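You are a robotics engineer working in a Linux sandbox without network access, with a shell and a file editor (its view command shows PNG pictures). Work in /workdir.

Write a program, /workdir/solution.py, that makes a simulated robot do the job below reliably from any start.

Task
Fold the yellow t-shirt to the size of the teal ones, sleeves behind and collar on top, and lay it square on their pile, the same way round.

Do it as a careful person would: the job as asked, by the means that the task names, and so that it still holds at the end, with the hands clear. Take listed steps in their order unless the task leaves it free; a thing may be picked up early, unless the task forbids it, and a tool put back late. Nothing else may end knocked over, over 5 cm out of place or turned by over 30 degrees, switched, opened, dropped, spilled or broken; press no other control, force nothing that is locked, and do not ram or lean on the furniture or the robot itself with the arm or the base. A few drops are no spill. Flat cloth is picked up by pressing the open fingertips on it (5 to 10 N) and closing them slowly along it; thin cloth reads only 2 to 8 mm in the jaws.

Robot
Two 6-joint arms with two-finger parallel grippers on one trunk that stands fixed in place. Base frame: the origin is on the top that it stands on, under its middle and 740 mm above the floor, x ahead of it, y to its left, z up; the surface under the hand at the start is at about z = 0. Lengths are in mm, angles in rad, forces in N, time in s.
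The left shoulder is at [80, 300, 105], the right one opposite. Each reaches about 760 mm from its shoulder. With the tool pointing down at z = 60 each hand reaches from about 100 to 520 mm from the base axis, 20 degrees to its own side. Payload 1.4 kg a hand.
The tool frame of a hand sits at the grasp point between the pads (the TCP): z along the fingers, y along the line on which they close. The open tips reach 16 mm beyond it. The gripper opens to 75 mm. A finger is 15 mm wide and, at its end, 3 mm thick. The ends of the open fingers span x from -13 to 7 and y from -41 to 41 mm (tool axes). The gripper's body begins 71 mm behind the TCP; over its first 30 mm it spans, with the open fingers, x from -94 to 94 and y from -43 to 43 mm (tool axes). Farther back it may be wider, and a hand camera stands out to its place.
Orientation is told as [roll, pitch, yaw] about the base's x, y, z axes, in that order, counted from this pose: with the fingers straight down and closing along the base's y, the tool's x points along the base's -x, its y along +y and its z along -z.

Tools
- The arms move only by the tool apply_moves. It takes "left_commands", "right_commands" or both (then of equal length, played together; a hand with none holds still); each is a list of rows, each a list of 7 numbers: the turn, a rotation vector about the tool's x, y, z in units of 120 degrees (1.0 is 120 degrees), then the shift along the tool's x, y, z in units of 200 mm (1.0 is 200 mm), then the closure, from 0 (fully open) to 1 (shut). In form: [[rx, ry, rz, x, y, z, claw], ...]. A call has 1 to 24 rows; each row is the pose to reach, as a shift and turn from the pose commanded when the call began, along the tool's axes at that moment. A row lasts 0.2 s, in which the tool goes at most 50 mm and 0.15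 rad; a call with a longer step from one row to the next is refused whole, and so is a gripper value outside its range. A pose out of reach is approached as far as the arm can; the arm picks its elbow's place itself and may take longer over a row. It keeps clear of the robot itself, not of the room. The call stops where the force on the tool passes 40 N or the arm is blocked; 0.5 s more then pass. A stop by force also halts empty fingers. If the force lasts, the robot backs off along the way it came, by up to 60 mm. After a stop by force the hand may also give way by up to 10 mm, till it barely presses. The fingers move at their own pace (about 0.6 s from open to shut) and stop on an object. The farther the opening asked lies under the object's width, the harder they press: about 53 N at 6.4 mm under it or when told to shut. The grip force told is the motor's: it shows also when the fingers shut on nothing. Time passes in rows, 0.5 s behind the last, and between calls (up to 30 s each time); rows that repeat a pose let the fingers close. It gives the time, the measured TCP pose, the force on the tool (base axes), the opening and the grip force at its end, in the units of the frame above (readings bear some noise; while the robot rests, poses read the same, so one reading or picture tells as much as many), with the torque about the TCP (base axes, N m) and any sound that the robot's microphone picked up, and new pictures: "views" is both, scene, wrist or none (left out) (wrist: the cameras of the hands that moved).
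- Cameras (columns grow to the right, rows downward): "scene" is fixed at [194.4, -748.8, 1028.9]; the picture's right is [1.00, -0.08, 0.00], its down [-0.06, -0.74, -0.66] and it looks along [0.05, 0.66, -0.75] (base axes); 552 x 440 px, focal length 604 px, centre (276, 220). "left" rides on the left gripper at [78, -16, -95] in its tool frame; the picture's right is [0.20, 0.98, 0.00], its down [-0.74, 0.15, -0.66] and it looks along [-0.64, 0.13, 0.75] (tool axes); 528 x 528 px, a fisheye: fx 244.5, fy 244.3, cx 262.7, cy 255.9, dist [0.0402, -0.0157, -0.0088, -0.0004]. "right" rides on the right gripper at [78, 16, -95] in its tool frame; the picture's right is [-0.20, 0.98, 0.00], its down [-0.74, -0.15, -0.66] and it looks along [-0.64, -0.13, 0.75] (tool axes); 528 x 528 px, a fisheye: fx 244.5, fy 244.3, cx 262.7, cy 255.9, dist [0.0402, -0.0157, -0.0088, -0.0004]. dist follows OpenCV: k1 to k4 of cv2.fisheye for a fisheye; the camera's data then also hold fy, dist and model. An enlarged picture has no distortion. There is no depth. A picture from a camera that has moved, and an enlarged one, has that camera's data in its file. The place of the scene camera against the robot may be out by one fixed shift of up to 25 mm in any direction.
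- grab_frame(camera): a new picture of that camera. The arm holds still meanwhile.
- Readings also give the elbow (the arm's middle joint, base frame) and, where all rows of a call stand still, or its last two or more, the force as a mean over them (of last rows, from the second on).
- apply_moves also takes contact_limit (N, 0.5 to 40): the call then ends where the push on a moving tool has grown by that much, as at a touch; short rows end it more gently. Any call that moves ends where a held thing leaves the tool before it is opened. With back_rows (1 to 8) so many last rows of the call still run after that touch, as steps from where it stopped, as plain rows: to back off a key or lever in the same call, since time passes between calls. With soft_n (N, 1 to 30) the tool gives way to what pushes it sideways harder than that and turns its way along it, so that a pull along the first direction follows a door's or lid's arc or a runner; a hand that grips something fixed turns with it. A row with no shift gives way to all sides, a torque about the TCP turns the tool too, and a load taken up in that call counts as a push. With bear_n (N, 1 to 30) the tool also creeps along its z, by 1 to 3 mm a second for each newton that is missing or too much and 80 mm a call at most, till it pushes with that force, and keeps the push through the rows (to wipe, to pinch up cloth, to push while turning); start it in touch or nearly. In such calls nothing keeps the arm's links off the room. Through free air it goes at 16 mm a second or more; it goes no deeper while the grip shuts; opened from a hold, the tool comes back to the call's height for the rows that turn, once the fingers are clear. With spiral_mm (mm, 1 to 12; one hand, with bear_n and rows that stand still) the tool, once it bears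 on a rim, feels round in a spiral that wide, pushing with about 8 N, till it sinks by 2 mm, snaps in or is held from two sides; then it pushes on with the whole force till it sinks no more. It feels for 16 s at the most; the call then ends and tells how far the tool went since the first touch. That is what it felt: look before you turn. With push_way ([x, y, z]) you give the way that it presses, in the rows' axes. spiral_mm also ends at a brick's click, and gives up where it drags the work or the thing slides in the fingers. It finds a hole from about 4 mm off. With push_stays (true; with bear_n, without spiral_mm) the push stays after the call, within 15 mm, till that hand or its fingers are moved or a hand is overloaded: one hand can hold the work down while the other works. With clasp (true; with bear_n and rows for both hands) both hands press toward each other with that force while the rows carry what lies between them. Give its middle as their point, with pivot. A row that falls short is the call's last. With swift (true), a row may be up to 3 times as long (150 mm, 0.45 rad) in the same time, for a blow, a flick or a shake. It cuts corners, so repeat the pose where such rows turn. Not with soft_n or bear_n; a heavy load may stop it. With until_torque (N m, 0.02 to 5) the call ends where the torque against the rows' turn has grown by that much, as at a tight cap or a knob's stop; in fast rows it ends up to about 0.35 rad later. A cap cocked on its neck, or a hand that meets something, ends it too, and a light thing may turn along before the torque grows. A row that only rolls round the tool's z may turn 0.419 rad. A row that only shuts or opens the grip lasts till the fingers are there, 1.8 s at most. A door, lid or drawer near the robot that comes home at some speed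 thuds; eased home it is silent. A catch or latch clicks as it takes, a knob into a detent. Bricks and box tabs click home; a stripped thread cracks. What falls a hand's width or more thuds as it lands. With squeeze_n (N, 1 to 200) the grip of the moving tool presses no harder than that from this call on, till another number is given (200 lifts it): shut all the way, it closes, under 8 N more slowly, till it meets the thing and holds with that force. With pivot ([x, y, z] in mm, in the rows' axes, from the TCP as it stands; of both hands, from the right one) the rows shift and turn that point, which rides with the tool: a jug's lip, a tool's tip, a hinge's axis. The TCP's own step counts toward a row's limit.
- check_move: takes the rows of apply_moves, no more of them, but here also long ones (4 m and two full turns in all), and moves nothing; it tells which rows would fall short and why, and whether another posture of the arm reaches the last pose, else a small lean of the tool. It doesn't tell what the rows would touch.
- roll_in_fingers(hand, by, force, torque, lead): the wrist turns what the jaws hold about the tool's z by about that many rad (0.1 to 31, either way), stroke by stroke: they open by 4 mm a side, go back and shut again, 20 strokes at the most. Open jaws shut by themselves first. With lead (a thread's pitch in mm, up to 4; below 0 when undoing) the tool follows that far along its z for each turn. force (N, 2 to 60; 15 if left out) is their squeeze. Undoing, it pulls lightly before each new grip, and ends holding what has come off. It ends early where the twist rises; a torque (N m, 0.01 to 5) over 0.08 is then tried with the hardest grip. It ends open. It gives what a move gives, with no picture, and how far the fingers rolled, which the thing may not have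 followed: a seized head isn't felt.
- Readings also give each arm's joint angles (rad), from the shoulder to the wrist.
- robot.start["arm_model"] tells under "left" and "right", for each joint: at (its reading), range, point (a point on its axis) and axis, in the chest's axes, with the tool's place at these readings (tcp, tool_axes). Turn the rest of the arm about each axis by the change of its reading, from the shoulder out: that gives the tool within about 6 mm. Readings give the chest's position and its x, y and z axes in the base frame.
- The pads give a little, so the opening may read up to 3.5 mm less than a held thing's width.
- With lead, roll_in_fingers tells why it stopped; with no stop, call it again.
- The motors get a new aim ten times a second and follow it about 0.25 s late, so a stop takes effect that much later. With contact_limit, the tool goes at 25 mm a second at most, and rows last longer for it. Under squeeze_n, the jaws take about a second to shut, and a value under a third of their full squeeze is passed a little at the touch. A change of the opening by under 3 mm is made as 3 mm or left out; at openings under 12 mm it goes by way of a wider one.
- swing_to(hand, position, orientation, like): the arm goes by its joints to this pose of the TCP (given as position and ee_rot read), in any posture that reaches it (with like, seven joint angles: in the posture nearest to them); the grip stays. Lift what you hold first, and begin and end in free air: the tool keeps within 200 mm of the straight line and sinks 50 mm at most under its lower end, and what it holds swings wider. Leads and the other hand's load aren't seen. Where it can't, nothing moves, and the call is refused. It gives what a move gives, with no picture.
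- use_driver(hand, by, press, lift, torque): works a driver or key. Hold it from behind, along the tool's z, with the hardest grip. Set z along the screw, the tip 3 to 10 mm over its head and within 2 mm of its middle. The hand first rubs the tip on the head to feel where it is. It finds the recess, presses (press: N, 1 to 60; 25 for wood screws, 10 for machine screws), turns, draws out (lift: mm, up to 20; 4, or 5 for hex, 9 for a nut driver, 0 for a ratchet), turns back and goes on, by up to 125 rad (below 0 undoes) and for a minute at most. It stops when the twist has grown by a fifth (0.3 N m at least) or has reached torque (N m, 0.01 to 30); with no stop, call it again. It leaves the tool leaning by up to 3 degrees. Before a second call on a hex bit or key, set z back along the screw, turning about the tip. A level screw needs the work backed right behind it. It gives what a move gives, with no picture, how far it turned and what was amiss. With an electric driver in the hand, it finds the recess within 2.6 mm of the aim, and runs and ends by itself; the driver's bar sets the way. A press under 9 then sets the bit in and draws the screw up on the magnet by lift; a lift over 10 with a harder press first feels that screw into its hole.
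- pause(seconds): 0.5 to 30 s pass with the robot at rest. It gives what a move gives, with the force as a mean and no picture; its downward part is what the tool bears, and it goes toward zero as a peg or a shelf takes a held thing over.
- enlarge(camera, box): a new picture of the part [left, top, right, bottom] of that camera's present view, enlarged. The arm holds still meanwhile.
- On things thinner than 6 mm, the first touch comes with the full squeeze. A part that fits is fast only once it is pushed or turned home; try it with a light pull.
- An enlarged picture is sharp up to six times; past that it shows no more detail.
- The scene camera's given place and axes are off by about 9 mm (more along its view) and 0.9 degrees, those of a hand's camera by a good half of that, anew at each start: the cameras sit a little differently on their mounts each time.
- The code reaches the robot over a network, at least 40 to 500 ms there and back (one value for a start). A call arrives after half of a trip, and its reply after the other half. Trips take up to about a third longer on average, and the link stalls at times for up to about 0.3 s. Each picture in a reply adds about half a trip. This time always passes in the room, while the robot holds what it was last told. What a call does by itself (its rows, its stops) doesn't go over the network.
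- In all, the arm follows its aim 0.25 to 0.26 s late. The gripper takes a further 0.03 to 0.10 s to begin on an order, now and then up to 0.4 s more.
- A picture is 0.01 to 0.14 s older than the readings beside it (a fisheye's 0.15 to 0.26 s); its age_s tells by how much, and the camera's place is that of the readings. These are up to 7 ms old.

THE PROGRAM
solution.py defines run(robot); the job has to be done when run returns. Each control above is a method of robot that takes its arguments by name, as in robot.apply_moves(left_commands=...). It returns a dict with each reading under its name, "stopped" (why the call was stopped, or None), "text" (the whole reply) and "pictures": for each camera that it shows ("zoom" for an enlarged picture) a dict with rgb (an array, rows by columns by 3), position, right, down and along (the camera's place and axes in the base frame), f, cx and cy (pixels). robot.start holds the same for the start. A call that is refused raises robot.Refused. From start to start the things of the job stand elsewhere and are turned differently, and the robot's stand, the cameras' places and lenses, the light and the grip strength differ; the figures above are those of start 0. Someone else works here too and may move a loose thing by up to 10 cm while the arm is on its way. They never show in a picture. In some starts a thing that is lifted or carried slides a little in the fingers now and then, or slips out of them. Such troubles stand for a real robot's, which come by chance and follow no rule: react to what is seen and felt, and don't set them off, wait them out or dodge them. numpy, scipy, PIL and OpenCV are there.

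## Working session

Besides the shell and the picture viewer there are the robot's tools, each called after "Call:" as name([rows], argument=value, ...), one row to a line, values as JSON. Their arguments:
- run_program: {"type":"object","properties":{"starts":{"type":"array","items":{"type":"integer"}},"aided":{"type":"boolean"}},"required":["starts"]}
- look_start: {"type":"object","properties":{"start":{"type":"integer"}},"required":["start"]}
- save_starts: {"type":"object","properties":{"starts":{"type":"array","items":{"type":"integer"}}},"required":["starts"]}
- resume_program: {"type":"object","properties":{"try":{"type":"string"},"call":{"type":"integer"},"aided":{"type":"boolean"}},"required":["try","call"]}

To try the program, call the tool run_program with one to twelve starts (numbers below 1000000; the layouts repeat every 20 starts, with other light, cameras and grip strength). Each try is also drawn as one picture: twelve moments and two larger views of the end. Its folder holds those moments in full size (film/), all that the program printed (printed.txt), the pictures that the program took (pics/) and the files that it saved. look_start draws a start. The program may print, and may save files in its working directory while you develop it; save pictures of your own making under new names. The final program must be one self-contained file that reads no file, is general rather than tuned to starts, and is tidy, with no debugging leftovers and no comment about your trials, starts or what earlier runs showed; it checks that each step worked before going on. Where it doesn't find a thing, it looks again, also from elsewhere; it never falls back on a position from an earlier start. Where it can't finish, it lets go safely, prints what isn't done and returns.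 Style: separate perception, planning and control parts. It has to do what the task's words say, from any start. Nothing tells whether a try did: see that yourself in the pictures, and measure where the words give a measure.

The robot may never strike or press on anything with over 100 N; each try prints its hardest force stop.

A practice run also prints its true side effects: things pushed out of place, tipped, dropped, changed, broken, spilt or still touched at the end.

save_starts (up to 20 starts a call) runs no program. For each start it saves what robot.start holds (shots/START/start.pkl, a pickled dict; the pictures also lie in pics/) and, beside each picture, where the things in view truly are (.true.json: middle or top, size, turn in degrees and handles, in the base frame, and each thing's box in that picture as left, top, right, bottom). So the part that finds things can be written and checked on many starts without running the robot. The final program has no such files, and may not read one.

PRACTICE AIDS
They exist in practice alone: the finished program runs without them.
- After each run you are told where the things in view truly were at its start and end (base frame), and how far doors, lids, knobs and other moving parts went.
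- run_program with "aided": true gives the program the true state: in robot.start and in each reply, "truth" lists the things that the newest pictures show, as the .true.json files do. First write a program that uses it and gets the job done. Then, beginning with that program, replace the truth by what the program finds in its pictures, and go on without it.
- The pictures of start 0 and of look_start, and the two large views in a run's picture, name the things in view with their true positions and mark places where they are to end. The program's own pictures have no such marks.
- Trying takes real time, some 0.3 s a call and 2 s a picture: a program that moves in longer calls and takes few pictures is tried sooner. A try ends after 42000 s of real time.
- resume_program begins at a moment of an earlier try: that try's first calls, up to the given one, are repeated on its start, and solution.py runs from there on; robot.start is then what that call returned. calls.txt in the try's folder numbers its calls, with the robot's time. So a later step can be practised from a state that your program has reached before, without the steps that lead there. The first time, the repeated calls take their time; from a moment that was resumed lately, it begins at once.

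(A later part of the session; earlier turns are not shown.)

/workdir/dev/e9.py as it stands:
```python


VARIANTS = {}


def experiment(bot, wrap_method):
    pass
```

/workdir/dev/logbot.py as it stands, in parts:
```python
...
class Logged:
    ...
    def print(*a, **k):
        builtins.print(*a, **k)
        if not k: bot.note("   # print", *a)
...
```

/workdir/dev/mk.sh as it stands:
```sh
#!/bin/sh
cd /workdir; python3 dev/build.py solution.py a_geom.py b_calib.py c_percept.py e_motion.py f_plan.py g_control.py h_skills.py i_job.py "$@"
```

```bash
cd /workdir; cat src/f_plan.py
```

```text
# --------------------------------------------------------------------------------------
# Planning: the moves of the fold, as stations of the bar between the hands
# --------------------------------------------------------------------------------------

DRAG, SPREAD, TURN, FLATTEN, HALVE, STACK, UNFOLD = "drag", "spread", "turn", "flatten", "halve", "stack", "unfold"
EITHER_WAY = dict.fromkeys(HANDS, Leeway.either_face(0.0, 0.3, -0.3, 0.6, -0.6))
TOWARD_CORNERS = dict.fromkeys(HANDS, Leeway.either_face(0.0, -0.25, 0.3, 0.6, 0.9))
TOUCH, SKIM = 2.0, 7.0  # heights of the fingertips when pinching and when letting go
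ON_PILE = PILE_TOP + 9  # and when pinching the folded shirt on the pile
SLANT = 1.24  # the bar's heading where the flat shirt fits between the arms' feet, the pile and the table's edge


@dataclass
class Move:
    """Pinching the shirt with both hands at the first station, and laying it down at the last but one.

    The way to the last station is a stroke with opened fingers, which smooths the pinched pleats."""
    kind: str
    stations: list
    axis: np.ndarray  # the way to the collar afterwards
    leeways: dict  # for each hand that takes part
    opening: float = 36.0
    closing_rows: int = 4


def leftmost_first(points):
    return sorted(points, key=lambda point: -point[1])


def lifted(grip):
    return [grip, replace(grip, z=grip.z + 28, pace=0.5)]


def put_down(last, onward, stroke):
    return [replace(last, rest=1), replace(last, middle=last.middle + stroke * onward, pace=0.3)]


def draw_out(span, edge):
    """Hangs the shirt by its upper part and stretches it bit by bit.

    Then draws it over the table's front edge, which leaves the hem there."""
    steps = (420, 330), (420, 378), (445, 423), (470, span)
    return [*(Bar((x, 170), 360, 1.5, min(span, step), 1.0, 2) for x, step in steps),
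            Bar((edge + 20, 170), 330, 1.5, span, 1.0), Bar((edge + 20, 170), 210, 1.5, span, 1.0),
            Bar((400, 180), 100, 1.5, span, 0.7), Bar((240, 195), 35, 1.47, span, 0.7),
            *put_down(Bar(np.array([175.0, 200.0]), 12, 1.45, span - 15, 0.7), direction(math.pi), 1.0)]


def trail_out(bar, leftward):
    """Lowers the hanging shirt on the free part of the table, clear of the front edge."""
    way = (400, bar.z), (400, 170), (260, 55)
    return [replace(bar, middle=np.array([x, leftward]), z=z, pace=0.8, rest=0) for x, z in way]


def drag(point, hand, z=TOUCH):
    """Brings the shirt into the reach of both hands with one of them. From the pile it is lifted straight up."""
    grip = Bar(point, z, heading(point - (60, 300 if hand == LEFT else -300)), 0.0)
    *way, last = trail_out(Bar(point, 300, 0.0 if hand == LEFT else 1.0, 0.0), 160.0)
    aloft = replace(grip, middle=point if z > PILE_TOP else (point + way[0].middle) / 2, z=250, rest=1)
    stations = [*lifted(grip), aloft, *way, *put_down(last, direction(math.pi), 1.0)]
    return Move(DRAG, stations, direction(math.pi), {hand: EITHER_WAY[hand]})


def spread(points, edge):
    """Spreads the shirt by two far corners; on a loose heap these are the cuffs."""
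    grip = Bar.between(dict(zip(HANDS, points)), TOUCH)
    aloft = Bar(grip.middle + (40, 0), 200, 0.8 * grip.heading + 0.3, max(grip.span, 280), 1.0)
    return Move(SPREAD, [*lifted(grip), aloft, *draw_out(2 * SLEEVE_REACH + 21, edge)], direction(math.pi), EITHER_WAY)


def unfold(top, axis, edge):
    """Takes a badly folded shirt off the pile by its shoulders, as found from the print, or else by its middle."""
    chest = top.print_middle(axis) + (PRINT_DROP - 55) * axis if top.face_up else top.shirt.points.mean(0)
    left, right = (min(top.shirt.exit(chest, s * across(axis)) - 18, 115.0) for s in (1, -1))
    middle = chest + (left - right) / 2 * across(axis)
    grip = Bar(middle, ON_PILE, heading(-across(axis)), max(left + right, 120.0))
    aloft = Bar((chest + (400, 140)) / 2, 330, grip.heading, grip.span, 0.8)
    stations = [*lifted(grip), replace(grip, z=250.0), aloft, *draw_out(grip.span + 15, edge)]
    return Move(UNFOLD, stations, direction(math.pi), EITHER_WAY)


def hem_grip(outline, hem, left_first, edge):
    """Pinch points at the hem's corners; left_first gives the left hand the corner to the left of the axis."""
    points = {}
    for hand, side in zip(HANDS, (1, -1) if left_first else (-1, 1)):
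        choices = [hem.at(16 + more / 2, side * (hem.width / 2 - 15 - more)) for more in range(0, 40, 2)]
        points[hand] = next((p for p in choices if outline.depth(p) > 9 and p[0] < edge - 15), choices[-1])
    grip = Bar.between(points, TOUCH)
    return replace(grip, heading=1.5 + wrap(grip.heading - 1.5))


def turn(grip):
    """Lays the hem down a quarter turn round, where the hands can take each other's corner."""
    span, high, final, tilts = grip.span, np.array([360.0, 235.0]), -0.28, (0.0, -0.6)
    last = Bar(np.array([330.0, 20.0]), SKIM + 3, final, span, 0.7, tilts=tilts)
    stations = [*lifted(grip), Bar((high + grip.middle) / 2, 230, grip.heading - 0.2, span, 1.0),
                Bar(high, 450, 0.7, span, 1.0, 2), Bar(high - 10, 290, 0.45, span, 1.0),
                Bar((338, 120), 120, 0.05, span, 0.8, tilts=tilts), *put_down(last, -across(direction(final)), 20.0)]
    return Move(TURN, stations, across(direction(final)), TOWARD_CORNERS)


def flatten(grip, edge):
    """Hangs the shirt by its hem and draws it over the table's front edge till it lies flat, collar away."""
    span, axis = grip.span + 6, direction(SLANT - math.pi / 2)
    stations = [*lifted(grip), Bar((grip.middle + (400, 140)) / 2, 230, (grip.heading + 1.5) / 2, span, 1.0),
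                Bar((440, 140), 470, 1.5, span, 1.0), Bar((edge + 35, 140), 440, 1.5, span, 1.0, 2),
                Bar((edge + 35, 140), 250, 1.5, span, 1.0), Bar((400, 165), 130, 1.38, span, 0.8),
                Bar((260, 210), 50, SLANT, span, 0.7),
                *put_down(Bar(np.array([166.0, 240.0]), SKIM, SLANT, grip.span, 0.6), -axis, 20.0)]
    return Move(FLATTEN, stations, axis, TOWARD_CORNERS, closing_rows=6)


def halve(shirt, waist, edge):
    """Lifts the shirt at the waist, so that the hem's half falls behind, and draws both halves flat, collar up."""
    side, axis = shirt.width / 2 - 8, direction(SLANT - math.pi / 2)
    grip = Bar.between({LEFT: shirt.at(waist, side), RIGHT: shirt.at(waist, -side)}, TOUCH)
    span = grip.span + 4
    stations = [*lifted(grip), replace(grip, middle=grip.middle + (50, 0), z=200, span=span),
                Bar((edge + 40, 135), 250, 1.55, span, 0.8, 2), Bar((edge + 40, 135), 130, 1.55, span, 0.7),
                Bar((400, 165), 60, 1.33, span, 0.7), Bar((310, 180), 30, SLANT, span, 0.6),
                *put_down(Bar(np.array([245.0, 197.0]), SKIM + 2, SLANT, grip.span, 0.6), -axis, 30.0)]
    return Move(HALVE, stations, axis, EITHER_WAY)


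def stack(half, pile):
    """Hangs the halved shirt from its right side's fold line, so that this side and its sleeve fall behind.

    Then lays the left side on the pile going one way, and the middle over it coming back.
    The left hand holds the fold; the right one has a finger on each half, where the hem shows beside the shoulder.
    Over a pile that is turned to the right, the right wrist dodges the left forearm on the way back."""
    width, way = pile.width + 5, heading(-pile.axis)
    ends = 8.0, min(half.hem - 10, half.length - 28)
    grip = Bar.between({LEFT: half.at(ends[0], -width / 2), RIGHT: half.at(ends[1], -width / 2 - 7)}, TOUCH + 2)
    grip.heading, grip.tilts = grip.heading % (2 * math.pi), (0.0, 0.07)
    span, along = grip.span - 1, (pile.length - max(half.hem, half.length)) / 2 + np.mean(ends) + 7
    dodge = np.clip(-1.8 * (way + 0.09), 0.0, 0.4)
    hang, far, near = width / 2 + SLEEVE_REACH + 2, width / 2 + 8, 10.5 + 10 * dodge - width / 2

    def over(leftward, height, pace, rest=0, back=0.0):
        """A station over the pile, with this share of the way back behind it."""
        middle, skew = pile.at(along + 6 * (1 - back), leftward), (0.07 - 0.2 * dodge) * back
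        return Bar(middle, PILE_TOP + height, way + skew, span, pace, rest, (0.3 * back, (0.15 - dodge) * back))

    stations = [*lifted(grip), Bar(grip.middle + (30, 20), 170, grip.heading - 0.2, span),
                Bar((330, 110), hang + 10, 1.9, span, 1.0, 1), Bar((330, 40), hang + PILE_TOP, 0.8, span, 1.0),
                over(far - (hang - width) - 50, hang, 0.8, 3), over(far, width, 0.5, 1),
                over((far + near) / 2, width / 2 + 5, 0.5, back=0.5), over(near, SKIM + 8, 0.5, 1, back=1.0),
                replace(over(near - 45, SKIM + 13, 0.3, back=1.0), tilts=(0.3, -0.1 - 0.8 * dodge))]
    leeways = {LEFT: Leeway.either_face(0.0, 0.15, 0.3, 0.45), RIGHT: Leeway.either_face(0.0, -0.2, twist_cost=16.0)}
    return Move(STACK, stations, pile.axis, leeways, opening=48.0, closing_rows=6)


class Planner:
    """Offers the moves that fit what is seen and what was done last."""

    HEM_SHOWING = (-12.0, 18.0)  # by how much the hem of an evenly halved shirt may pass its collar

    def __init__(self, edge):
        self.edge = edge  # x of the table's front edge
        self.pile = None
        self.last = None  # the move that left the shirt as it lies, if that is known
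        self.waist = SHIRT_LENGTH / 2 + 1  # how far from the hem the shirt is pinched to halve it

    def after(self, *kinds):
        return self.last is not None and self.last.kind in kinds

    def moves(self, top):
        """Yields the moves, those that get furthest first."""
        yield from self._folding_moves(top)
        if self.after(STACK):
            yield from self._unfolding_moves(top)
        elif self.after(HALVE, UNFOLD) or (self.after(FLATTEN) and top.face_up):
            yield from self._sleeve_moves(top.shirt)
        elif top.shirt.area > (0.75 if self.after(FLATTEN) else 0.4) * SHIRT_AREA:
            yield from self._hem_moves(top.shirt, top.face_up)
        yield from self._corner_moves(top.shirt)
        yield from self._dragging_moves(top.shirt)

    def _folding_moves(self, top):
        """Yields the next fold if the shirt lies well for it. After uneven halves the waist is set right."""
        if self.after(FLATTEN) and (flat := flat_of(top, self.last.axis)):
            yield halve(flat, self.waist, self.edge)
        if self.after(HALVE) and (half := half_of(top, self.last.axis)):
            if self.HEM_SHOWING[0] < half.hem - half.length < self.HEM_SHOWING[1]:
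                yield stack(half, self.pile)
            else:
                self.waist -= (half.hem - half.length - np.mean(self.HEM_SHOWING)) / 3

    def _unfolding_moves(self, top):
        """Yields the move that takes the shirt off the pile with both hands, if it lies on that under both."""
        move = unfold(top, self.last.axis, self.edge)
        if not any(distance_to_pile(self.pile, at_height(move.stations[0].end(hand), 0.0)) for hand in HANDS):
            yield move

    def _hem_moves(self, outline, face_up):
        """Yields the moves that take the shirt by its hem, if that shows."""
        expected = self.last and hem_of(outline, self.last.axis)
        others = [hem for slack in (30.0, 50.0) for hem in hems_of(outline, slack) if hem.foot[0] < self.edge - 8]
        if hem := expected or next(iter(others), None):
            face_up = face_up or (self.after(TURN) and hem.axis @ self.last.axis > 0.8)
            grip, crossed = (hem_grip(outline, hem, left_first, self.edge) for left_first in (face_up, not face_up))
            if abs(grip.heading - 1.5) < 2.1:
                yield flatten(grip, self.edge)
            if abs(crossed.heading - 1.5) < 2.1:
                yield turn(crossed)

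    def _sleeve_moves(self, outline):
        """Yields moves that take the shirt by what sticks out furthest to either side of its upper part."""
        axis, points = self.last.axis, outline.points
        usable = (points[:, 0] < self.edge - 10) & (points @ axis > (points @ axis).max() - 0.45 * SHIRT_LENGTH)
        tips = [points[np.argmax(points @ (0.15 * axis + side * across(axis)) + 1e3 * usable)] for side in (1, -1)]
        for inset in 16.0, 35.0:
            yield spread(leftmost_first(tip + inset * outline.inward(tip) for tip in tips), self.edge)

    def _corner_moves(self, outline):
        """Yields moves that take the shirt by two far corners, but not by the two that it has just been spread by."""
        released = [self.last.stations[-2].end(hand) for hand in HANDS] if self.after(SPREAD) else None
        for tips in outline.corners(), outline.extremes():
            points = leftmost_first(tip + 16 * inward for tip, inward in tips if tip[0] < self.edge - 10)
            for pair in sorted(itertools.combinations(points, 2), key=lambda pair: -math.dist(*pair))[:5]:
                if released is None or max(map(math.dist, pair, released)) > 90:
                    yield spread(pair, self.edge)

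    def _dragging_moves(self, outline):
        """Yields moves that take the shirt with one hand: by its rim on the table, or else where it covers the pile."""
        for tip, inward in sorted(outline.extremes(), key=lambda extreme: extreme[0][0]):
            yield from (drag(tip + 20 * inward, hand) for hand in HANDS if tip[0] < self.edge)
        spot = max((self.pile.at(along * self.pile.length, leftward * self.pile.width)
                    for along in (0.25, 0.5, 0.75) for leftward in (-0.3, 0.0, 0.3)), key=outline.depth)
        yield from (drag(spot, hand, ON_PILE) for hand in (RIGHT, LEFT) if outline.depth(spot) > 20)
```

```bash
cd /workdir/dev; cat t_all.py; cat seq.sh; cat t_fin.py; ls ../runs | tail -30
```

```text
# all finals: the measures behind the checks
from rv import *
import re
ev=lambda s:eval(s,{**globals(),'array':np.array})
rows=[]
for d in sorted(sum((glob.glob(f'/workdir/runs/{b}_start*') for b in sys.argv[1:]),[])):
    r=os.path.basename(d); t=open(d+'/log.txt').read(); R=None
    for m in re.finditer(r'# step stack.*?\n(.*?)# final (\d+)',t,re.S):
        body=m.group(1)
        if '# step' in body or 'Looking' in body: continue
        if R is None: R,K,C=load(r)
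        k=int(m.group(2)); pile=ev(re.findall(r'# pile (Oblong\(.*\))',t[:m.start()])[-1]); half=ev(re.findall(r'(Half\(.*\))',t[:m.start()])[-1])
        top=TopView([C.view(R[max(j for j in R if j<=k)],RIGHT)],65)
        if top.shirt is None or pile.at(pile.length/2)[1]>-160: continue
        middle = np.array([pile.length / 2, 0.0]); outward = np.array([[1, 0], [-1, 0], [0, 1], [0, -1]])
        reaches = (pile.measure(top.shirt.points) - middle) @ outward.T
        facing = pile.measure(pile.foot + top.shirt.normals) @ outward.T
        edges = np.array([np.percentile(reach[way >= min(way.max(), 0.7)], 60) for reach, way in zip(reaches.T, facing.T)])
        hs=np.repeat([pile.length,pile.width],2)/2; e=edges-hs; b=reaches.max(0)-hs
        col=top.collar(pile.at(pile.length - 8), pile.axis); co=pile.measure(col)-middle-(edges[0]-5,edges[2:]@(.5,-.5)) if col is not None else np.full(2,np.nan)
        gap=[-top.shirt.depth(pile.at(0.0, side * pile.width / 2)) for side in (1, -1)]
        rect=cv2.minAreaRect(top.shirt.points.astype(np.float32)); ang=(rect[2]-math.degrees(heading(pile.axis))+45)%90-45
        row=np.r_[e,b,e[::2]+e[1::2],b[::2]+b[1::2],co,max(gap),ang,100*top.shirt.area/edges[:2].sum()/edges[2:].sum(),half.hem-half.length]; rows.append(row)
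        n=int(r.split('start')[1]); f=lambda v:' '.join(f'{x:3.0f}' for x in v)
        print(f'{r[1:3]}:{n:<3} L{n%20:<2}|',f(row[:4]),'|',f(row[4:8]),'|',f(row[8:10]),'|',f(row[10:12]),'|',f(row[12:14]),'|',f(row[14:]),len(faults_of(top,pile)) or '')
print('edges(collar,fold,far,near) | max | size l,w | box l,w | collar | gap angle fill hem'); print(np.nanmean(rows,0).round(1)); print(np.nanstd(rows,0).round(1))
#!/bin/sh
# step sequence of each run of a batch
for d in /workdir/runs/$1_start*; do echo -n "${d##*start}: "; grep -E "# (step|final|print Looking|ruled)|STOP" $d/log.txt | sed -E 's/ *# step (\w+).*/\1/; s/ *# final ([0-9]+) (.*)/FINAL\1\2/; s/ *# print Looking again, as (.{0,28}).*/!(\1)/; s/ *# ruled out (.*)/X/; s/^([0-9]+) .*STOP (.{0,50}).*/STOP\1(\2)/' | tr '\n' ' ' | sed -E 's/spread/sp/g; s/flatten/fl/g; s/halve/ha/g; s/turn /tu /g; s/stack/ST/g; s/(X )(X )+/XX /g' | cut -c1-330; echo; done
# final views with the pile's outline: python3 t_fin.py run starts...   (n:k picks the k-th final)
from rv import *
import re
def packet(top,pile):
    offsets = pile.measure(top.shirt.points) - (pile.length / 2, 0.0)
    outward = np.array([[1, 0], [-1, 0], [0, 1], [0, -1]])
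    reaches, facing = offsets @ outward.T, pile.measure(pile.foot + top.shirt.normals) @ outward.T
    edges = np.array([np.percentile(reach[way >= min(way.max(), 0.7)], 60) for reach, way in zip(reaches.T, facing.T)])
    c=pile.measure(top.print_middle(pile.axis))-(pile.length/2,0)
    return f'edges(collar,fold,far,near) {(edges-np.repeat([pile.length,pile.width],2)/2).round()} out {(reaches.max(0)-edges).round()} size {edges[:2].sum():.0f}x{edges[2:].sum():.0f} box {reaches.max(0)[:2].sum():.0f}x{reaches.max(0)[2:].sum():.0f} collar {(c+(160-pile.length/2,0)).round()}'
if __name__=='__main__':
  ims=[];L=[]
  for a in sys.argv[2:]:
    n,_,j=a.partition(':'); r=f'{sys.argv[1]}_start{n}'; R,K,C=load(r); t=open(f'/workdir/runs/{r}/log.txt').read(); m=re.findall(r'# final (\d+)',t)
    if not m: continue
    k=int(m[int(j or 0)]); v=C.view(R[max(j for j in R if j<=k)],RIGHT); im=ortho(v,x0=150,x1=490,y0=-350,y1=-10,res=0.9,z=65).copy()
    p=re.findall(r'# pile Oblong\(foot=array\(\[(.*?)\]\), axis=array\(\[(.*?)\]\), length=np.float64\((.*?)\), width=np.float64\((.*?)\)',t[:t.index(f'# final {k}')])[-1]
    o=Oblong(np.array(eval(p[0])),np.array(eval(p[1])),float(p[2]),float(p[3]))
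    P=np.array([o.at(a,b*o.width/2) for a,b in((0,1),(0,-1),(o.length,-1),(o.length,1))]); cv2.polylines(im,[(np.c_[-10-P[:,1],490-P[:,0]]/0.9).round().astype(np.int32)],True,(255,0,0),1)
    ims.append(im); L.append(f'{a} {k}'); top=TopView([v],65); print(a,f'pile {o.length:.0f}x{o.width:.0f}',packet(top,o),len(faults_of(top,o)))
  sheet(ims,4,labels=L)
017_start90
017_start91
017_start92
017_start93
017_start94
017_start95
018_start104
018_start105
018_start106
018_start107
018_start108
018_start109
018_start110
018_start111
018_start115
018_start130
018_start131
018_start150
019_start100
019_start102
019_start124
019_start127
019_start151
019_start170
019_start171
019_start190
019_start210
019_start96
019_start97
019_start98
```

```bash
cd /workdir/dev; ./mk.sh dev/logbot.py dev/e9.py; for b in 016 018 019; do python3 t_all.py $b 2>&1 | tail -14; done
```

```text
16:73  L13|  -0  -1   4   3 |  11   2   6  15 |  -1   7 |  13  21 |   7 -10 |   9  -3  98   0 
16:74  L14|  -3   4   1  -1 |  -1   8   2   7 |   1  -1 |   7   9 |  -3  -1 |   4  -2  98   5 
16:75  L15|   4  -4   8   2 |   6  -3  11  10 |  -0  10 |   4  21 |   1 -13 |   9  -5  97   1 
16:76  L16|   3  -2   3   6 |   6  -0   7  15 |   1   9 |   6  22 |  -5 -15 |  14  -3  98  11 
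16:77  L17|  -1   3   6   2 |   5   7   7  10 |   3   8 |  12  16 |   1  -8 |   4  -1  97  -4 
16:78  L18|  -4  10  -2   2 |  -2  15  -1   9 |   6  -0 |  12   8 |  -9  11 |   5  -2  97   6 
16:79  L19|  -2  -1   4   1 |   4   4   7   9 |  -3   6 |   8  15 |   0   4 |   5  -1  99  -2 
16:80  L0 |  -6   5  -5   6 |  -3   6  -2  11 |  -1   1 |   3   9 |  -4 -21 |  30  -1  93  13 1
16:81  L1 |   1  -4  -0   6 |   5  -1   1  13 |  -4   6 |   3  15 |   1  -7 |   9  -1  97  -2 
16:82  L2 |  -5  -3   9   5 |   2  -2  11  11 |  -9  14 |   1  22 |   5   0 |  13  -1  97   7 
16:83  L3 |  -4   1   4   3 |   3   8   5   5 |  -3   7 |  10  10 |   1  -0 |   5  -0  98  -1 
edges(collar,fold,far,near) | max | size l,w | box l,w | collar | gap angle fill hem
[-1.7  0.7  3.2  3.7  3.1  3.9  5.1 10.9 -1.   6.9  7.1 16.  -0.4 -5.3  9.6 -1.9 97.   3.4]
[2.9 4.  3.9 2.9 3.8 4.9 4.1 3.1 3.5 4.9 3.8 5.5 4.1 8.4 6.8 1.1 1.5 5.3]
18:106 L6 |   1   2  10   5 |   3   7  11  10 |   3  14 |  11  21 |  -6   3 |  11   1  96   4 
18:107 L7 |   8  -5  -1   3 |  10  -4   0  11 |   3   1 |   7  11 |  -1 -11 |  12  -2  98   7 
18:108 L8 |   3  -3  11   1 |   9   1  12   5 |  -0  12 |  11  17 |   2  -0 |   7  -0  98  -4 
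18:109 L9 |   4   2   2   4 |   8   6   4  13 |   6   6 |  14  17 | -12 -12 |  11  -2  98  12 
18:110 L10|  -6  16  -9  -0 |  -3  25  -7   3 |  10  -9 |  22  -4 | -14  19 |  10  -1  98  11 
18:111 L11|   4   4  -5  -3 |   8  12  -3  -2 |   8  -8 |  20  -4 |  -4  18 |  14   0  98  -0 
18:115 L15|  -1  -1  10   3 |   3   5  11   9 |  -2  13 |   9  20 |  -3   3 |  11  -2  97  -1 
18:130 L10|  -4  14  -2   1 |  -2  22   0   5 |   9  -1 |  20   5 | -14  18 |   4   0  98  10 
18:131 L11|   6  -2   1  -2 |   9   7   3   6 |   5  -2 |  16   9 | -10  11 |  11  -1  98   1 
18:150 L10|  -3   8 -13   1 |  -2  11 -11   6 |   5 -12 |   9  -5 | -11  15 |  15  -1  97  10 1
18:150 L10|  -7  10  -9   8 |  -2  17  -6  17 |   3  -1 |  15  11 | -13   7 |   7  -2  98  12 
edges(collar,fold,far,near) | max | size l,w | box l,w | collar | gap angle fill hem
[ 0.5  3.1  0.1  2.3  4.2  8.6  2.   8.3  3.6  2.5 12.9 10.4 -6.6  4.7  9.8 -1.2 97.8  4.2]
[ 4.6  6.8  7.8  3.1  5.   8.3  7.6  5.2  4.4  9.1  5.1 10.3  5.9 11.6  3.   1.3  0.8  6.2]
19:102 L2 |   7  -4  -6  12 |   9   2  -2  22 |   4   6 |  11  21 | -11  -3 |  12  -1  97  11 1
19:124 L4 |   5  -8   6   7 |  11  -7   8  17 |  -3  12 |   4  25 |  -1  -2 |  11  -3  98   1 
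19:127 L7 |   4  -6  -2   9 |  10  -5   0  19 |  -2   7 |   5  19 |   1 -13 |  11  -3  98   3 
19:151 L11|   1  -1   1   7 |   7   6   4  16 |   0   8 |  13  19 |   3   9 |   7  -4  98  -2 
19:170 L10|   1   4  -3   8 |   3  10  -1  16 |   5   5 |  13  15 | -10   8 |   8  -2  96   8 
19:171 L11|   4   7 -12   3 |   6   8 -11   6 |  10  -9 |  15  -5 | -10  15 |  14  -0  97   9 
19:190 L10|  -2   5  -7   7 |   1   9  -5  11 |   4   0 |  10   7 |  -5  10 |   7  -0  98   3 
19:210 L10|   4  -1  -4   2 |   6   7  -1  13 |   4  -2 |  13  11 | -12   8 |   8  -5  98   7 
19:96  L16|   8  -1  -2   1 |  11   2  -1  10 |   6  -2 |  13   9 | -12  -7 |  16  -3  98  12 
19:97  L17|   7  -6   5  13 |   9  -4   6  21 |   2  17 |   5  27 |  -2 -10 |  12  -1  97 -11 
19:98  L18|  10  -3  -3  16 |  12  -3  -1  27 |   6  13 |  10  26 |  -7   1 |  11  -3  95   3 
edges(collar,fold,far,near) | max | size l,w | box l,w | collar | gap angle fill hem
[ 4.5 -1.5 -1.3  7.5  7.8  1.8  0.7 16.   3.   6.2  9.6 16.7 -5.9  0.6 10.7 -2.5 97.2  3. ]
[3.1 4.6 5.7 4.3 3.3 5.8 5.7 5.5 3.7 8.  3.9 9.3 5.2 8.8 2.6 1.5 0.9 6.8]
```

```bash
cd /workdir; ls runs/019_start171 | head -20; cat runs/019_start171/printed.txt | tail; ls shots 2>/dev/null | head -3; python3 -c "
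import json,glob
f=sorted(glob.glob('start0/pics/*true*')+glob.glob('shots/*/pics/*scene*true*')+glob.glob('shots/*/*true*'))[:1]
print(f); print(open(f[0]).read()[:1800])"
```

```text
calibration.pkl
calls.txt
film
film.png
log.txt
pics
printed.txt
r000.pkl
r001.pkl
r002.pkl
r003.pkl
r004.pkl
r005.pkl
r006.pkl
r007.pkl
r008.pkl
r009.pkl
r010.pkl
r013.pkl
r014.pkl
Done.
sim 53 calls, real 2773
0
1
10
['shots/0/pics/000_scene.true.json']
{"time_s": 0.0, "things": [{"name": "yellow t-shirt", "centre": [279.0, 207.0, 32.0], "corners": [[379.0, 278.0, 4.0], [330.0, 308.0, 4.0], [162.0, 159.0, 8.0], [235.0, 108.0, 2.0]], "top_z": 111.0, "own_corners": [[275.0, 286.0, 1.0], [283.0, 214.0, 1.0], [181.0, 158.0, 1.0], [356.0, 262.0, 1.0]], "lies_open": 0.2, "neck": [257.0, 123.0, 5.0], "box": [238, 160, 327, 237]}, {"name": "folded teal t-shirt", "centre": [308.0, -191.0, 40.0], "size": [189.0, 229.0, 21.0], "yaw": 91.0, "tilt": 0, "foot_top_z": [30.0, 51.0], "box": [265, 310, 388, 395]}, {"name": "folded teal t-shirt", "centre": [298.0, -195.0, 19.0], "size": [189.0, 229.0, 21.0], "yaw": 89.0, "tilt": 0, "foot_top_z": [7.0, 31.0], "box": [261, 350, 382, 402]}, {"name": "white board", "centre": [303.0, -195.0, 5.0], "size": [220.0, 260.0, 9.0], "yaw": 90.0, "tilt": 0, "foot_top_z": [0.0, 9.0], "box": [249, 311, 398, 419]}]}
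```

```bash
cd /workdir; cat src/e_motion.py
```

```text
# --------------------------------------------------------------------------------------
# Planning: arm paths
# --------------------------------------------------------------------------------------

ROLL_LIMIT = 1.95
HOVER = 45.0
PINCH_FORCE = 8.0
WRIST_LENGTH = 170.0
SAFE_GAP = 28.0
GUARD_GAP = 20.0  # the like for the arms as they are read, which is what the robot's own guard goes by
FINGER_ROOM = 28.0  # from a pinch on the table to the pile
FOOT_PLATE = (35.0, 100.0, 38.0)  # how far it reaches from the foot, with the room that the guard wants over it
PARK = np.array([-0.6, -0.3, 1.3, 1.4, 1.57, 0.0])

# An arm's hull as rods: link (upper arm, forearm, wrist, tool), both ends in that link's axes, radius.
HULL = np.array([[0, -5, 0, -5, -5, 0, 260, 50], [1, -75, 45, 5, -60, 0, 250, 50], [1, 0, 0, 0, -40, 0, 80, 78],
                 [2, 20, -5, 0, 75, 0, -55, 30], [2, 75, 5, -80, -10, 5, -60, 30],
                 [3, -35, -25, -140, -95, 0, -110, 6], [3, -100, 25, -60, 85, -35, -110, 5],
                 [3, 95, -5, -105, 55, -10, -160, 4], [3, -10, 10, 20, -60, -5, -100, 5],
                 [3, -90, -45, -65, -15, 55, -65, 7], [3, -15, -50, -70, 0, -20, 16, 5],
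                 [3, 5, 40, -60, -5, 30, 16, 4]])
BALLS = np.linspace(HULL[:, 1:4], HULL[:, 4:7], 5, axis=1).reshape(-1, 3)
BALL_LINKS, BALL_RADII = np.repeat(HULL[:, 0], 5), np.repeat(HULL[:, 7], 5)
BALL_BODY = (BALL_LINKS == 2) | (BALL_LINKS == 3) & (BALLS[:, 2] < -50)


def hull(arm, q):
    """Centres of the balls that cover an arm in this posture."""
    shoulder, elbow, knuckle, _, tcp, tool = arm.chain(q)
    turn = about(2, -arm.side * q[0])
    pitches = np.cumsum(q[1:4]) - (0, 0, math.pi)
    axes = np.array([turn @ about(1, pitch) for pitch in pitches] + [tool]) * (1, arm.side, 1)
    return np.array([shoulder, elbow, knuckle, tcp])[BALL_LINKS] + np.einsum("nij,nj->ni", axes[BALL_LINKS], BALLS)


def gap_between(left, right):
    """The least gap between two arms' hulls, over any number of moments."""
    squares = (left ** 2).sum(-1)[..., None] + (right ** 2).sum(-1)[..., None, :] - 2 * left @ right.swapaxes(-1, -2)
    return (np.sqrt(np.maximum(squares, 0)) - BALL_RADII[:, None] - BALL_RADII).min()


def gap_to_trunk(arm, balls):
    """The least gap of the wrist and hand to the trunk's pole, and to the arm's own shoulder and foot plate."""
    outer, radii = balls[..., BALL_LINKS > 1, :], BALL_RADII[BALL_LINKS > 1]
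    pole = np.linalg.norm(outer[..., :2], axis=-1) - 35
    shoulder = np.hypot(np.linalg.norm(outer[..., :2] - arm.base, axis=-1), np.maximum(outer[..., 2] - 200, 0)) - 40
    plate = np.linalg.norm(np.maximum(np.abs(outer - arm.foot) - FOOT_PLATE, 0), axis=-1)
    return (np.minimum.reduce([pole, shoulder, plate]) - radii).min()


def distance_to_pile(pile, points):
    offsets = points[..., :2] - pile.at(pile.length / 2)
    beside = np.abs(offsets @ np.c_[pile.axis, across(pile.axis)]) - (pile.length / 2 + 10, pile.width / 2 + 10)
    return np.linalg.norm(np.maximum(np.concatenate([beside, points[..., 2:] - PILE_TOP], -1), 0), axis=-1)


def gap_to_pile(pile, balls):
    """The least gap of the wrist and hand, fingers aside, to the pile."""
    return (distance_to_pile(pile, balls[..., BALL_BODY, :]) - BALL_RADII[BALL_BODY]).min()


def sweep(arm, points, yaws, leans):
    """Joint path through dense points. The tool keeps the given leans, but for what reach demands on top.

    Also returns the path's cost."""
    radial = unit(points[:, :2] - arm.base)
    extra = 0.06 * np.arange(-12, 37)
    choices = attitude(yaws[:, None], leans[:, None] + extra[:, None] * radial[:, None])
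    cost = 100 * arm.reach(points[:, None], choices)[1]
    cost += 0.04 * np.abs(extra) * (1 + 20 * (points[:, 2:] < points[-1, 2] + 15))
    change = 10 * (extra[:, None] - extra) ** 2
    total, back = 1e6 * np.abs(extra), []
    for row in cost[1:]:
        options = total + change
        back.append(options.argmin(1))
        total = options.min(1) + row
    chosen = [total.argmin()]
    for step in reversed(back):
        chosen.append(step[chosen[-1]])
    smooth = np.convolve(np.pad(extra[chosen[::-1]], 1, "edge"), np.ones(3) / 3, "valid")
    path, strain = arm.reach(points, attitude(yaws, leans + smooth[:, None] * radial))
    return path, 0.02 * total.min() + 100 * max(strain.max() - 0.03, 0)


def raised(arm, q, rise):
    """The posture with the fingertips so much higher."""
    yaw, lean = yaw_and_lean(arm.forward(q)[1])
    return sweep(arm, arm.tip(q) + np.linspace(0, rise, 6)[:, None] * UP, np.full(6, yaw), np.tile(lean, (6, 1)))[0][-1]


@dataclass
class Leeway:
    """The swerves from square to the bar with which a hand may pinch, and what it costs to twist the cloth then."""
    swerves: tuple
    twist_cost: float = 2.0

    @classmethod
    def either_face(cls, *swerves, **more):
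        """With these swerves, and the same with the hand turned half round."""
        return cls(tuple(flip + swerve for flip in (0, math.pi) for swerve in swerves), **more)


def crowding(gap, safe):
    """The cost of a gap that is narrower than the safe one."""
    return max(safe - gap, 0) ** 2 / 100


@dataclass
class Bar:
    """The line between the two hands' fingertips, as a station on their way."""
    middle: np.ndarray
    z: float
    heading: float  # from the right hand to the left
    span: float
    pace: float = 0.8  # on the way here
    rest: int = 0  # rows to wait here
    tilts: tuple = (0.0, 0.0)  # how far each hand's fingers point to the bar's right

    @classmethod
    def between(cls, points, z, **more):
        line = points[LEFT] - points[RIGHT]
        return cls((points[LEFT] + points[RIGHT]) / 2, z, heading(line), float(np.linalg.norm(line)), **more)

    def end(self, hand):
        return np.asarray(self.middle) + direction(self.heading) * self.span / (2 if hand == LEFT else -2)


@dataclass(eq=False)
class Hold:
    """One way for a hand to pinch the cloth and carry it."""
    swerve: float
    high: np.ndarray  # the posture from which it comes down
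    hover: np.ndarray
    give: np.ndarray  # the joints' deflection when it presses on the cloth
    path: np.ndarray
    cost: float
    hulls: np.ndarray  # along the way, as the arm is
    read_hulls: np.ndarray  # and as it is read


class Course:
    """Joint paths for both hands from a pinch at the first station through all the others.

    The jaws close across the bar, or turned from that by as small a swerve as reach and the other arm allow.
    A hand that is given no leeway stays parked."""

    WORST_COST = 12.0

    def __init__(self, kinematics, stations, pile, leeways):
        self.kinematics, self.stations, self.pile = kinematics, stations, pile
        self.hands = list(leeways)
        pinches = np.array([at_height(stations[0].end(hand), stations[0].z) for hand in leeways])
        if distance_to_pile(pile, pinches[pinches[:, 2] < PILE_TOP]).min(initial=math.inf) < FINGER_ROOM:
            raise OutOfReach("the fingers would come down on the pile")
        table = np.array([[*s.middle, s.z, s.heading, s.span, *s.tilts] for s in stations])  # made dense below
        table[:, 3] = np.unwrap(table[:, 3])
        lengths = np.linalg.norm(np.diff(table, axis=0) * (1, 1, 1, 200, 0.5, 70, 70), axis=1)
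        counts = np.ceil(lengths / 18 + 1e-6).astype(int)
        self.marks = np.r_[0, np.cumsum(counts)]  # the stations' rows
        self.table = np.array([np.interp(np.arange(self.marks[-1] + 1), self.marks, column) for column in table.T]).T
        self.options = {hand: list(self._holds(hand, leeways[hand])) if hand in leeways else [self._parked(hand)]
                        for hand in HANDS}
        self._choose()

    def narrowed(self, span):
        """The course with the same pinch, on which the hands part by no more than this span."""
        narrow = [replace(station, span=min(station.span, span)) for station in self.stations[2:]]
        leeways = {hand: Leeway((self.holds[hand].swerve,)) for hand in self.hands}
        return Course(self.kinematics, self.stations[:2] + narrow, self.pile, leeways)

    def _choose(self):
        self.cost = math.inf
        pairs = itertools.product(*self.options.values())
        for left, right in sorted(pairs, key=lambda pair: pair[0].cost + pair[1].cost):
            cost = left.cost + right.cost
            if cost >= self.cost:
                break
            cost += max(crowding(gap_between(left.hulls, right.hulls), SAFE_GAP + 10),
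                        crowding(gap_between(left.read_hulls, right.read_hulls), GUARD_GAP + 10))
            if cost < self.cost:
                self.cost, self.holds = cost, {LEFT: left, RIGHT: right}
        if self.cost > self.WORST_COST:
            raise OutOfReach("the hands cannot take the cloth that way")
        self.paths = {hand: hold.path for hand, hold in self.holds.items()}

    def rule_out(self, hands):
        """Chooses anew, without the ways in which these hands were to pinch."""
        for hand in hands:
            self.options[hand] = [hold for hold in self.options[hand] if hold.hover is not self.holds[hand].hover]
        self._choose()

    def _parked(self, hand):
        hulls = hull(self.kinematics[hand], PARK)
        return Hold(0.0, PARK, PARK, np.zeros(6), np.tile(PARK, (len(self.table), 1)), 0.0, hulls, hulls)

    def _holds(self, hand, leeway):
        """Yields this hand's holds for each swerve, each inward slant of its fingers and each twist while aloft."""
        arm, table = self.kinematics[hand], self.table
        along = direction(table[:, 3]).T
        inward, tilts = along * (-1 if hand == LEFT else 1), -across(along) * table[:, 5 + HANDS.index(hand), None]
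        points = np.c_[table[:, :2] - inward * table[:, 4:5] / 2, table[:, 2]]
        settled = np.clip(np.arange(len(points)) / 8, 0, 1)[:, None]
        aloft = np.interp(np.arange(len(points)), (self.marks[1], len(points) / 2), (0, 1))
        for swerve, slant in itertools.product(leeway.swerves, (0.0, 0.3, 0.6)):
            yaw = table[0, 3] + (swerve if hand == LEFT else -swerve)
            leans = np.linspace(-0.75, 0.75, 31)[:, None] * direction(yaw)
            axes = attitude(yaw, leans + tilts[0])
            hovers, strain = arm.reach(points[0] + HOVER * UP, axes)
            touches, more_strain = arm.reach(points[0], axes)
            k = np.argmin(100 * (strain + more_strain) + np.linalg.norm(leans - slant * inward[0], axis=1))
            if strain[k] + more_strain[k] > 0.02:
                continue
            awkwardness = wrap(2 * swerve) ** 2 / 2 + 1.5 * (leans[k] ** 2).sum() + 0.3 * slant
            wished = (1 - settled) * leans[k] + settled * slant * inward + tilts
            azimuth = arm.azimuth(points[:, :2] - 0.5 * WRIST_LENGTH * wished)
            roll = wrap(yaw - azimuth[0]) + table[:, 3] - table[0, 3] - (azimuth - azimuth[0])
            limit = ROLL_LIMIT + (1 - settled[:, 0]) * max(abs(roll[0]) - ROLL_LIMIT, 0)
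            hover, give = hovers[k], arm.give(touches[k], -PINCH_FORCE * UP)
            high = raised(arm, hover, 2 * HOVER)
            for twist in 0.0, 0.5, -0.5:
                held = np.clip(roll + twist * aloft, -limit, limit)
                path, cost = sweep(arm, points, azimuth + held, wished)
                cost += awkwardness + leeway.twist_cost * (roll - held)[-1] ** 2
                if cost < self.WORST_COST:
                    postures = [high, (high + hover) / 2, hover, *path[::3], path[-1]]
                    hulls = np.array([hull(arm, q) for q in postures])
                    read = np.array([hull(arm.nominal, arm.aim_for(q)) for q in (path[0] + give, *postures)])
                    cost += max(crowding(gap_to_trunk(arm, hulls), SAFE_GAP),
                                crowding(gap_to_trunk(arm, read), GUARD_GAP))
                    cost += crowding(gap_to_pile(self.pile, hulls), SAFE_GAP)
                    yield Hold(swerve, high, hover, give, path, cost, hulls, read)

    def sketch(self, count):
        """So many postures for each hand that stand for the whole course: coming down, pressing and carrying."""
        fill = np.linspace(0, self.marks[-1], count - 2 - len(self.marks)).round().astype(int)
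        places = np.union1d(self.marks, fill)[1:]
        return {hand: [(hold.high + hold.hover) / 2, hold.hover, hold.path[0] + hold.give, *hold.path[places]]
                for hand, hold in self.holds.items()}

    def leg(self, k):
        """The paths from station k - 1 to station k."""
        return {hand: path[self.marks[k - 1] + 1:self.marks[k] + 1] for hand, path in self.paths.items()}

    def way_to(self, k, postures):
        """The paths, forward or back, from the place nearest to these postures to station k."""
        here = np.argmin(sum(np.abs(self.paths[hand] - postures[hand]).sum(1) for hand in HANDS))
        places = np.linspace(here, self.marks[k], abs(here - self.marks[k]) + 1).round().astype(int)
        return {hand: path[places] for hand, path in self.paths.items()}


def free_way(kinematics, starts, goals):
    """Postures to pass, along straight lines in joint space, so that the arms keep clear and the hands stay high."""
    def margin(way):
        hulls, lowest = {}, math.inf
        for hand, arm in kinematics.items():
            stops = [posture[hand] for posture in (starts, *way)]
            path = np.vstack([np.linspace(a, b, 12) for a, b in zip(stops, stops[1:])])
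            hulls[hand] = np.array([hull(arm, q) for q in path])
            heights = hulls[hand][:, BALL_LINKS == 3, 2].min(1)
            lowest = min(lowest, heights.min() - min(heights[0], heights[-1], 90) + SAFE_GAP + 10,
                         gap_to_trunk(arm, hulls[hand]) + 10)
        return min(lowest, gap_between(hulls[LEFT], hulls[RIGHT]))

    ways = [[goals]]
    for first, second in (HANDS, HANDS[::-1]):
        ways.append([{first: goals[first], second: starts[second]}, goals])
    for first, second in (HANDS, HANDS[::-1]):
        ways.append([{first: starts[first], second: PARK}, {first: goals[first], second: PARK}, goals])
    margins = []
    for way in ways:
        margins.append(margin(way))
        if margins[-1] > SAFE_GAP - 5:
            break
    return ways[int(np.argmax(margins))]
```

```bash
cd /workdir; cat src/g_control.py src/h_skills.py
```

```text
# --------------------------------------------------------------------------------------
# Control
# --------------------------------------------------------------------------------------

class Arms:
    """Plays joint paths on the two arms. Paths are queued as rows and sent together."""

    ROW_STEP, ROW_TURN, ROWS_PER_CALL = 47.0, 0.14, 24

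    def __init__(self, robot):
        self.robot, self.reply = robot, robot.start
        chest = np.array(robot.start["chest position"])
        self.kinematics = {hand: Kinematics(robot.start["arm_model"][hand], chest) for hand in HANDS}
        self.sent = {hand: self.readings(hand) for hand in HANDS}
        self.rows = {hand: [np.r_[self.sent[hand], FULL_OPENING]] for hand in HANDS}  # readings to reach, opening
        self.swift = False
        self.in_step = False  # whether self.sent is exactly what the robot was last told

    def readings(self, hand):
        return np.array(self.reply[hand + "_joint angles"])[JOINTS]

    def tip(self, hand):
        """Where the fingertips are."""
        arm = self.kinematics[hand]
        return arm.tip(arm.true_angles(self.readings(hand)))

    def width(self, hand):
        return self.reply[hand + "_gripper_width"]

    def aims(self):
        """The joint angles at the end of what is queued."""
        return {hand: arm.true_angles(self.rows[hand][-1][:6]) for hand, arm in self.kinematics.items()}

    def queue(self, paths, pace=1.0, opening=None, least=1):
        """Adds rows along dense joint paths of equal length; pace 1 is the fastest plain move."""
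        paths = {hand: np.array([self.rows[hand][-1][:6], *map(self.kinematics[hand].aim_for, path)])
                 for hand, path in paths.items()}
        effort = 1e-6
        for hand, path in paths.items():
            places, axes = map(np.array, zip(*map(self.kinematics[hand].nominal.forward, path)))
            turns = Rotation.from_matrix(axes[:-1].transpose(0, 2, 1) @ axes[1:]).magnitude()
            steps = np.linalg.norm(np.diff(places, axis=0), axis=1)
            effort = np.maximum(effort, np.maximum(steps / (self.ROW_STEP * pace),
                                                   turns / (self.ROW_TURN * max(pace, 1))))
        effort = np.r_[0, np.cumsum(effort)]
        share = np.linspace(0, 1, max(math.ceil(effort[-1]), least) + 1)[1:]
        for hand in HANDS:
            last = self.rows[hand][-1]
            rows = np.tile(last, (len(share), 1))
            if hand in paths:
                rows[:, :6] = np.array([np.interp(share * effort[-1], effort, joint) for joint in paths[hand].T]).T
                if opening is not None:
                    rows[:, 6] += share * (opening - last[6])
            self.rows[hand] += list(rows)
        self.swift |= pace > 1

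    def wait(self, rows):
        for hand in HANDS:
            self.rows[hand] += self.rows[hand][-1:] * rows

    def travel(self, goals, pace=2.4, opening=None, least=1):
        """Goes to postures along straight lines in joint space."""
        aims = self.aims()
        self.queue({hand: np.linspace(aims[hand], q, 17)[1:] for hand, q in goals.items()}, pace, opening, least)

    def shift(self, shifts, pace=0.5, opening=None, least=1):
        """Shifts the fingertips a short way; the tools lean outward where reach demands it."""
        paths = {}
        for hand, q in self.aims().items():
            if hand in shifts:
                arm = self.kinematics[hand]
                yaw, lean = yaw_and_lean(arm.forward(q)[1])
                points = arm.tip(q) + np.linspace(0, 1, 9)[:, None] * shifts[hand]
                azimuth = arm.azimuth(points)
                roll = wrap(yaw - azimuth[0])
                yaws = azimuth + np.clip(roll + azimuth[0] - azimuth, min(roll, -ROLL_LIMIT), max(roll, ROLL_LIMIT))
                paths[hand] = sweep(arm, points, yaws, np.tile(lean, (9, 1)))[0][1:]
        self.queue(paths, pace, opening, least)

    def send(self, views=None):
        """Plays what is queued; raises Trouble where that is cut short."""
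        queued, self.rows = self.rows, {hand: rows[-1:] for hand, rows in self.rows.items()}
        swift, self.swift = self.swift, False
        count = len(queued[LEFT]) - 1
        for part in np.array_split(np.arange(1, count + 1), math.ceil(count / self.ROWS_PER_CALL)):
            call = {hand + "_commands": [self._command(hand, queued[hand][k]) for k in part] for hand in HANDS}
            if views and part[-1] == count:
                call["views"] = views
            try:
                self.reply = self.robot.apply_moves(swift=swift, **call)
            except self.robot.Refused as refusal:
                self._lose_step(f"a move was refused: {refusal}")
            self.sent = {hand: queued[hand][part[-1]][:6] for hand in HANDS}
            if self.reply["stopped"]:
                self._lose_step(self.reply["stopped"])
            if "out of reach" in self.reply["text"]:
                self._lose_step("a hand fell short of its aim")

    def rehearse(self, paths):
        """The hands that the robot says would fall short on these paths. Nothing moves."""
        call = {}
        for hand, path in paths.items():
            opening = self.rows[hand][-1][6]
            rows = np.array([self._command(hand, np.r_[self.kinematics[hand].aim_for(q), opening]) for q in path])
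            for before, turn in zip(rows[:, :3], rows[1:, :3]):  # a turn past a half goes on the same way round
                turn[:] = min(turn, turn - 3 * unit(turn), key=lambda choice: math.dist(choice, before))
            call[hand + "_commands"] = rows.tolist()
        try:
            text = self.robot.check_move(**call)["text"]
        except self.robot.Refused:
            return []
        return [hand for hand in HANDS if f"{hand} hand would fall short" in text]

    def _lose_step(self, why):
        """Drops the rest of the path, so that the next one starts from where the arms are."""
        self.in_step = False
        for hand in HANDS:
            self.sent[hand] = self.readings(hand)
            self.rows[hand] = [np.r_[self.sent[hand], self.width(hand) if self.width(hand) > 15 else 0.0]]
        raise Trouble(why)

    def _command(self, hand, row):
        (place, axes), (goal, goal_axes) = map(self.kinematics[hand].nominal.forward, (self.sent[hand], row[:6]))
        turn = Rotation.from_matrix(axes.T @ goal_axes).as_rotvec() / math.radians(120)
        closure = float(np.clip(1 - row[6] / FULL_OPENING, 0, 1))
        return [*turn.tolist(), *(axes.T @ (goal - place) / 200).tolist(), closure]

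    def fall_in_step(self):
        """Repeats the present aim as an absolute command, so that later relative ones start from a known pose."""
        for hand in HANDS:
            place, axes = self.kinematics[hand].nominal.forward(self.sent[hand])
            try:
                self.reply = self.robot.swing_to(hand=hand, position=place.tolist(), orientation=to_rpy(axes).tolist())
            except self.robot.Refused:
                return
        self.in_step = True


# Joint readings from which a hand's camera looks down on its own side of the table, or across it.
OWN_SIDE_VIEWS = np.array([[-0.2, -0.25, 1.95, 1.32, 1.11, 0.83], [-0.08, -0.08, 0.71, 1.44, 1.12, 1.94]])
CROSS_VIEWS = np.array([[1.17, -0.26, 2.11, 1.24, 2.22, -1.47], [1.0, 0.19, 1.5, 0.54, 1.16, -0.72],
                        [0.98, 0.17, 1.37, 1.31, 1.28, 1.48], [0.87, 0.21, 0.65, 1.2, 1.46, 1.93]])
SHIRT_VIEW = {LEFT: np.array([-0.25, -0.08, 0.71, 1.44, 1.12, 1.94]), RIGHT: CROSS_VIEWS[-1]}
PILE_VIEW = {LEFT: SHIRT_VIEW[LEFT], RIGHT: OWN_SIDE_VIEWS[-1]}
OTHER_VIEW = {LEFT: SHIRT_VIEW[RIGHT], RIGHT: SHIRT_VIEW[LEFT]}


class Skills:
    """Looking, pinching, carrying and letting go."""

    HELD = (1.2, 15.0)  # openings of shut jaws with cloth in them
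    TAUT = 24.0  # the cloth is too taut where it keeps the hands so much closer than they are told to be
    SETTLING_ROWS = 6

    def __init__(self, robot):
        self.arms = Arms(robot)
        self.kinematics = self.arms.kinematics
        self.calibration = None

    def calibrate(self):
        """Takes the calibration's pictures and returns the share of them that agree with its solution."""
        arms, self.calibration = self.arms, Calibration(self.kinematics)
        for hand, arm in self.kinematics.items():
            self.calibration.add_fingertips(View(arms.robot.start, hand, arm))
        postures = [{hand: view for hand in HANDS} for view in OWN_SIDE_VIEWS]
        for hand, other in (HANDS, HANDS[::-1]):
            postures += [{hand: view, other: PARK} for view in CROSS_VIEWS]
        wide, others = [], []
        for posture in postures:
            arms.travel({hand: self.kinematics[hand].true_angles(q) for hand, q in posture.items()}, opening=0.0)
            arms.wait(self.SETTLING_ROWS)
            arms.send(views="wrist")
            for hand, q in posture.items():
                if q is not PARK:
                    (wide if q[2] < 1.0 else others).append(View(arms.reply, hand, self.kinematics[hand]))
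        arms.fall_in_step()
        return self.calibration.solve(wide, others)

    def _go(self, goals, opening):
        for posture in free_way(self.kinematics, self.arms.aims(), goals):
            self.arms.travel(posture, opening=opening)

    def _views(self):
        self.arms.wait(self.SETTLING_ROWS)
        self.arms.send(views="wrist")
        return [self.calibration.view(self.arms.reply, hand) for hand in HANDS]

    def look(self, posture):
        """The left and the right camera's view from this posture."""
        self._go({hand: self.kinematics[hand].true_angles(q) for hand, q in posture.items()}, 0.0)
        views = self._views()
        if not self.arms.in_step:
            self.arms.fall_in_step()
        return views

    def approach(self, course, opening):
        """Brings the open hands high over the pinch points. Returns the hands that cannot follow the course."""
        try:
            self._go({hand: hold.high for hand, hold in course.holds.items()}, opening)
            self.arms.send()
        except Trouble:
            self.look(SHIRT_VIEW)
            return HANDS
        return self.arms.rehearse(course.sketch(Arms.ROWS_PER_CALL))

    def hover(self, course):
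        """Comes down to just over the pinch points, and returns the views from there."""
        self.arms.travel({hand: hold.hover for hand, hold in course.holds.items()}, pace=1.2)
        return self._views()

    def pinch(self, course, rows):
        """Presses the open fingertips on the cloth, by aiming as far under it as the arms give, and closes them."""
        def pressing(share):
            return {hand: hold.path[0] + share * hold.give for hand, hold in course.holds.items()}

        arms = self.arms
        arms.travel({hand: 0.72 * hold.path[0] + 0.28 * hold.hover for hand, hold in course.holds.items()}, pace=0.5)
        for share, pace in (0.0, 0.16), (0.3, 0.16), (1.0, 0.35):
            arms.travel(pressing(share), pace=pace)
        arms.wait(2)
        arms.travel(pressing(0.8), pace=1, opening=0.0, least=rows)
        arms.wait(2)
        arms.send()
        arms.travel(pressing(0.0), pace=1)
        self._check_hold(course, "caught no cloth")

    def _check_hold(self, course, fault):
        for hand in course.hands:
            if not self.HELD[0] < self.arms.width(hand) < self.HELD[1]:
                raise Trouble(f"the {hand} hand {fault}")

    def carry(self, course):
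        """Follows the course and lays the cloth down. Checks at each rest that it is held, and not too taut."""
        arms, last = self.arms, len(course.stations) - 1
        try:
            for k in range(1, last):
                station = course.stations[k]
                arms.queue(course.leg(k), station.pace)
                if station.rest:
                    arms.wait(station.rest)
                    arms.send()
                    self._check_hold(course, "lost the cloth")
                    span = math.dist(*map(arms.tip, HANDS))
                    if span < station.span - self.TAUT and k < last - 1:
                        course = course.narrowed(span)
        except Trouble:
            self._break_off(course)
            raise
        arms.travel(arms.aims(), pace=1, opening=28.0)
        arms.wait(1)
        arms.queue(course.leg(last), course.stations[last].pace)
        self._rise()

    def _break_off(self, course):
        """Goes along the course to where the cloth first hangs free, and from there puts it on the table."""
        arms = self.arms
        hanging = next(k for k, station in enumerate(course.stations) if station.rest)
        with suppress(Trouble):
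            arms.queue(course.way_to(hanging, arms.aims()), 0.8)
            arms.send()
        station = course.stations[hanging]
        for goal in trail_out(replace(station, span=min(station.span, 260.0)), 210.0):
            with suppress(Trouble):
                shifts = {hand: at_height(goal.end(hand), goal.z) - arms.tip(hand) for hand in course.hands}
                arms.shift(shifts, goal.pace)
                arms.send()

    def let_go(self):
        self.arms.travel(self.arms.aims(), pace=1, opening=36.0)
        self.arms.wait(1)
        self._rise()
        with suppress(Trouble):
            self.arms.send()

    def _rise(self):
        self.arms.shift({hand: 30 * UP for hand in HANDS}, pace=0.4)
        self.arms.shift({hand: np.array([25.0, 0.0, 90.0]) for hand in HANDS}, pace=1)
```

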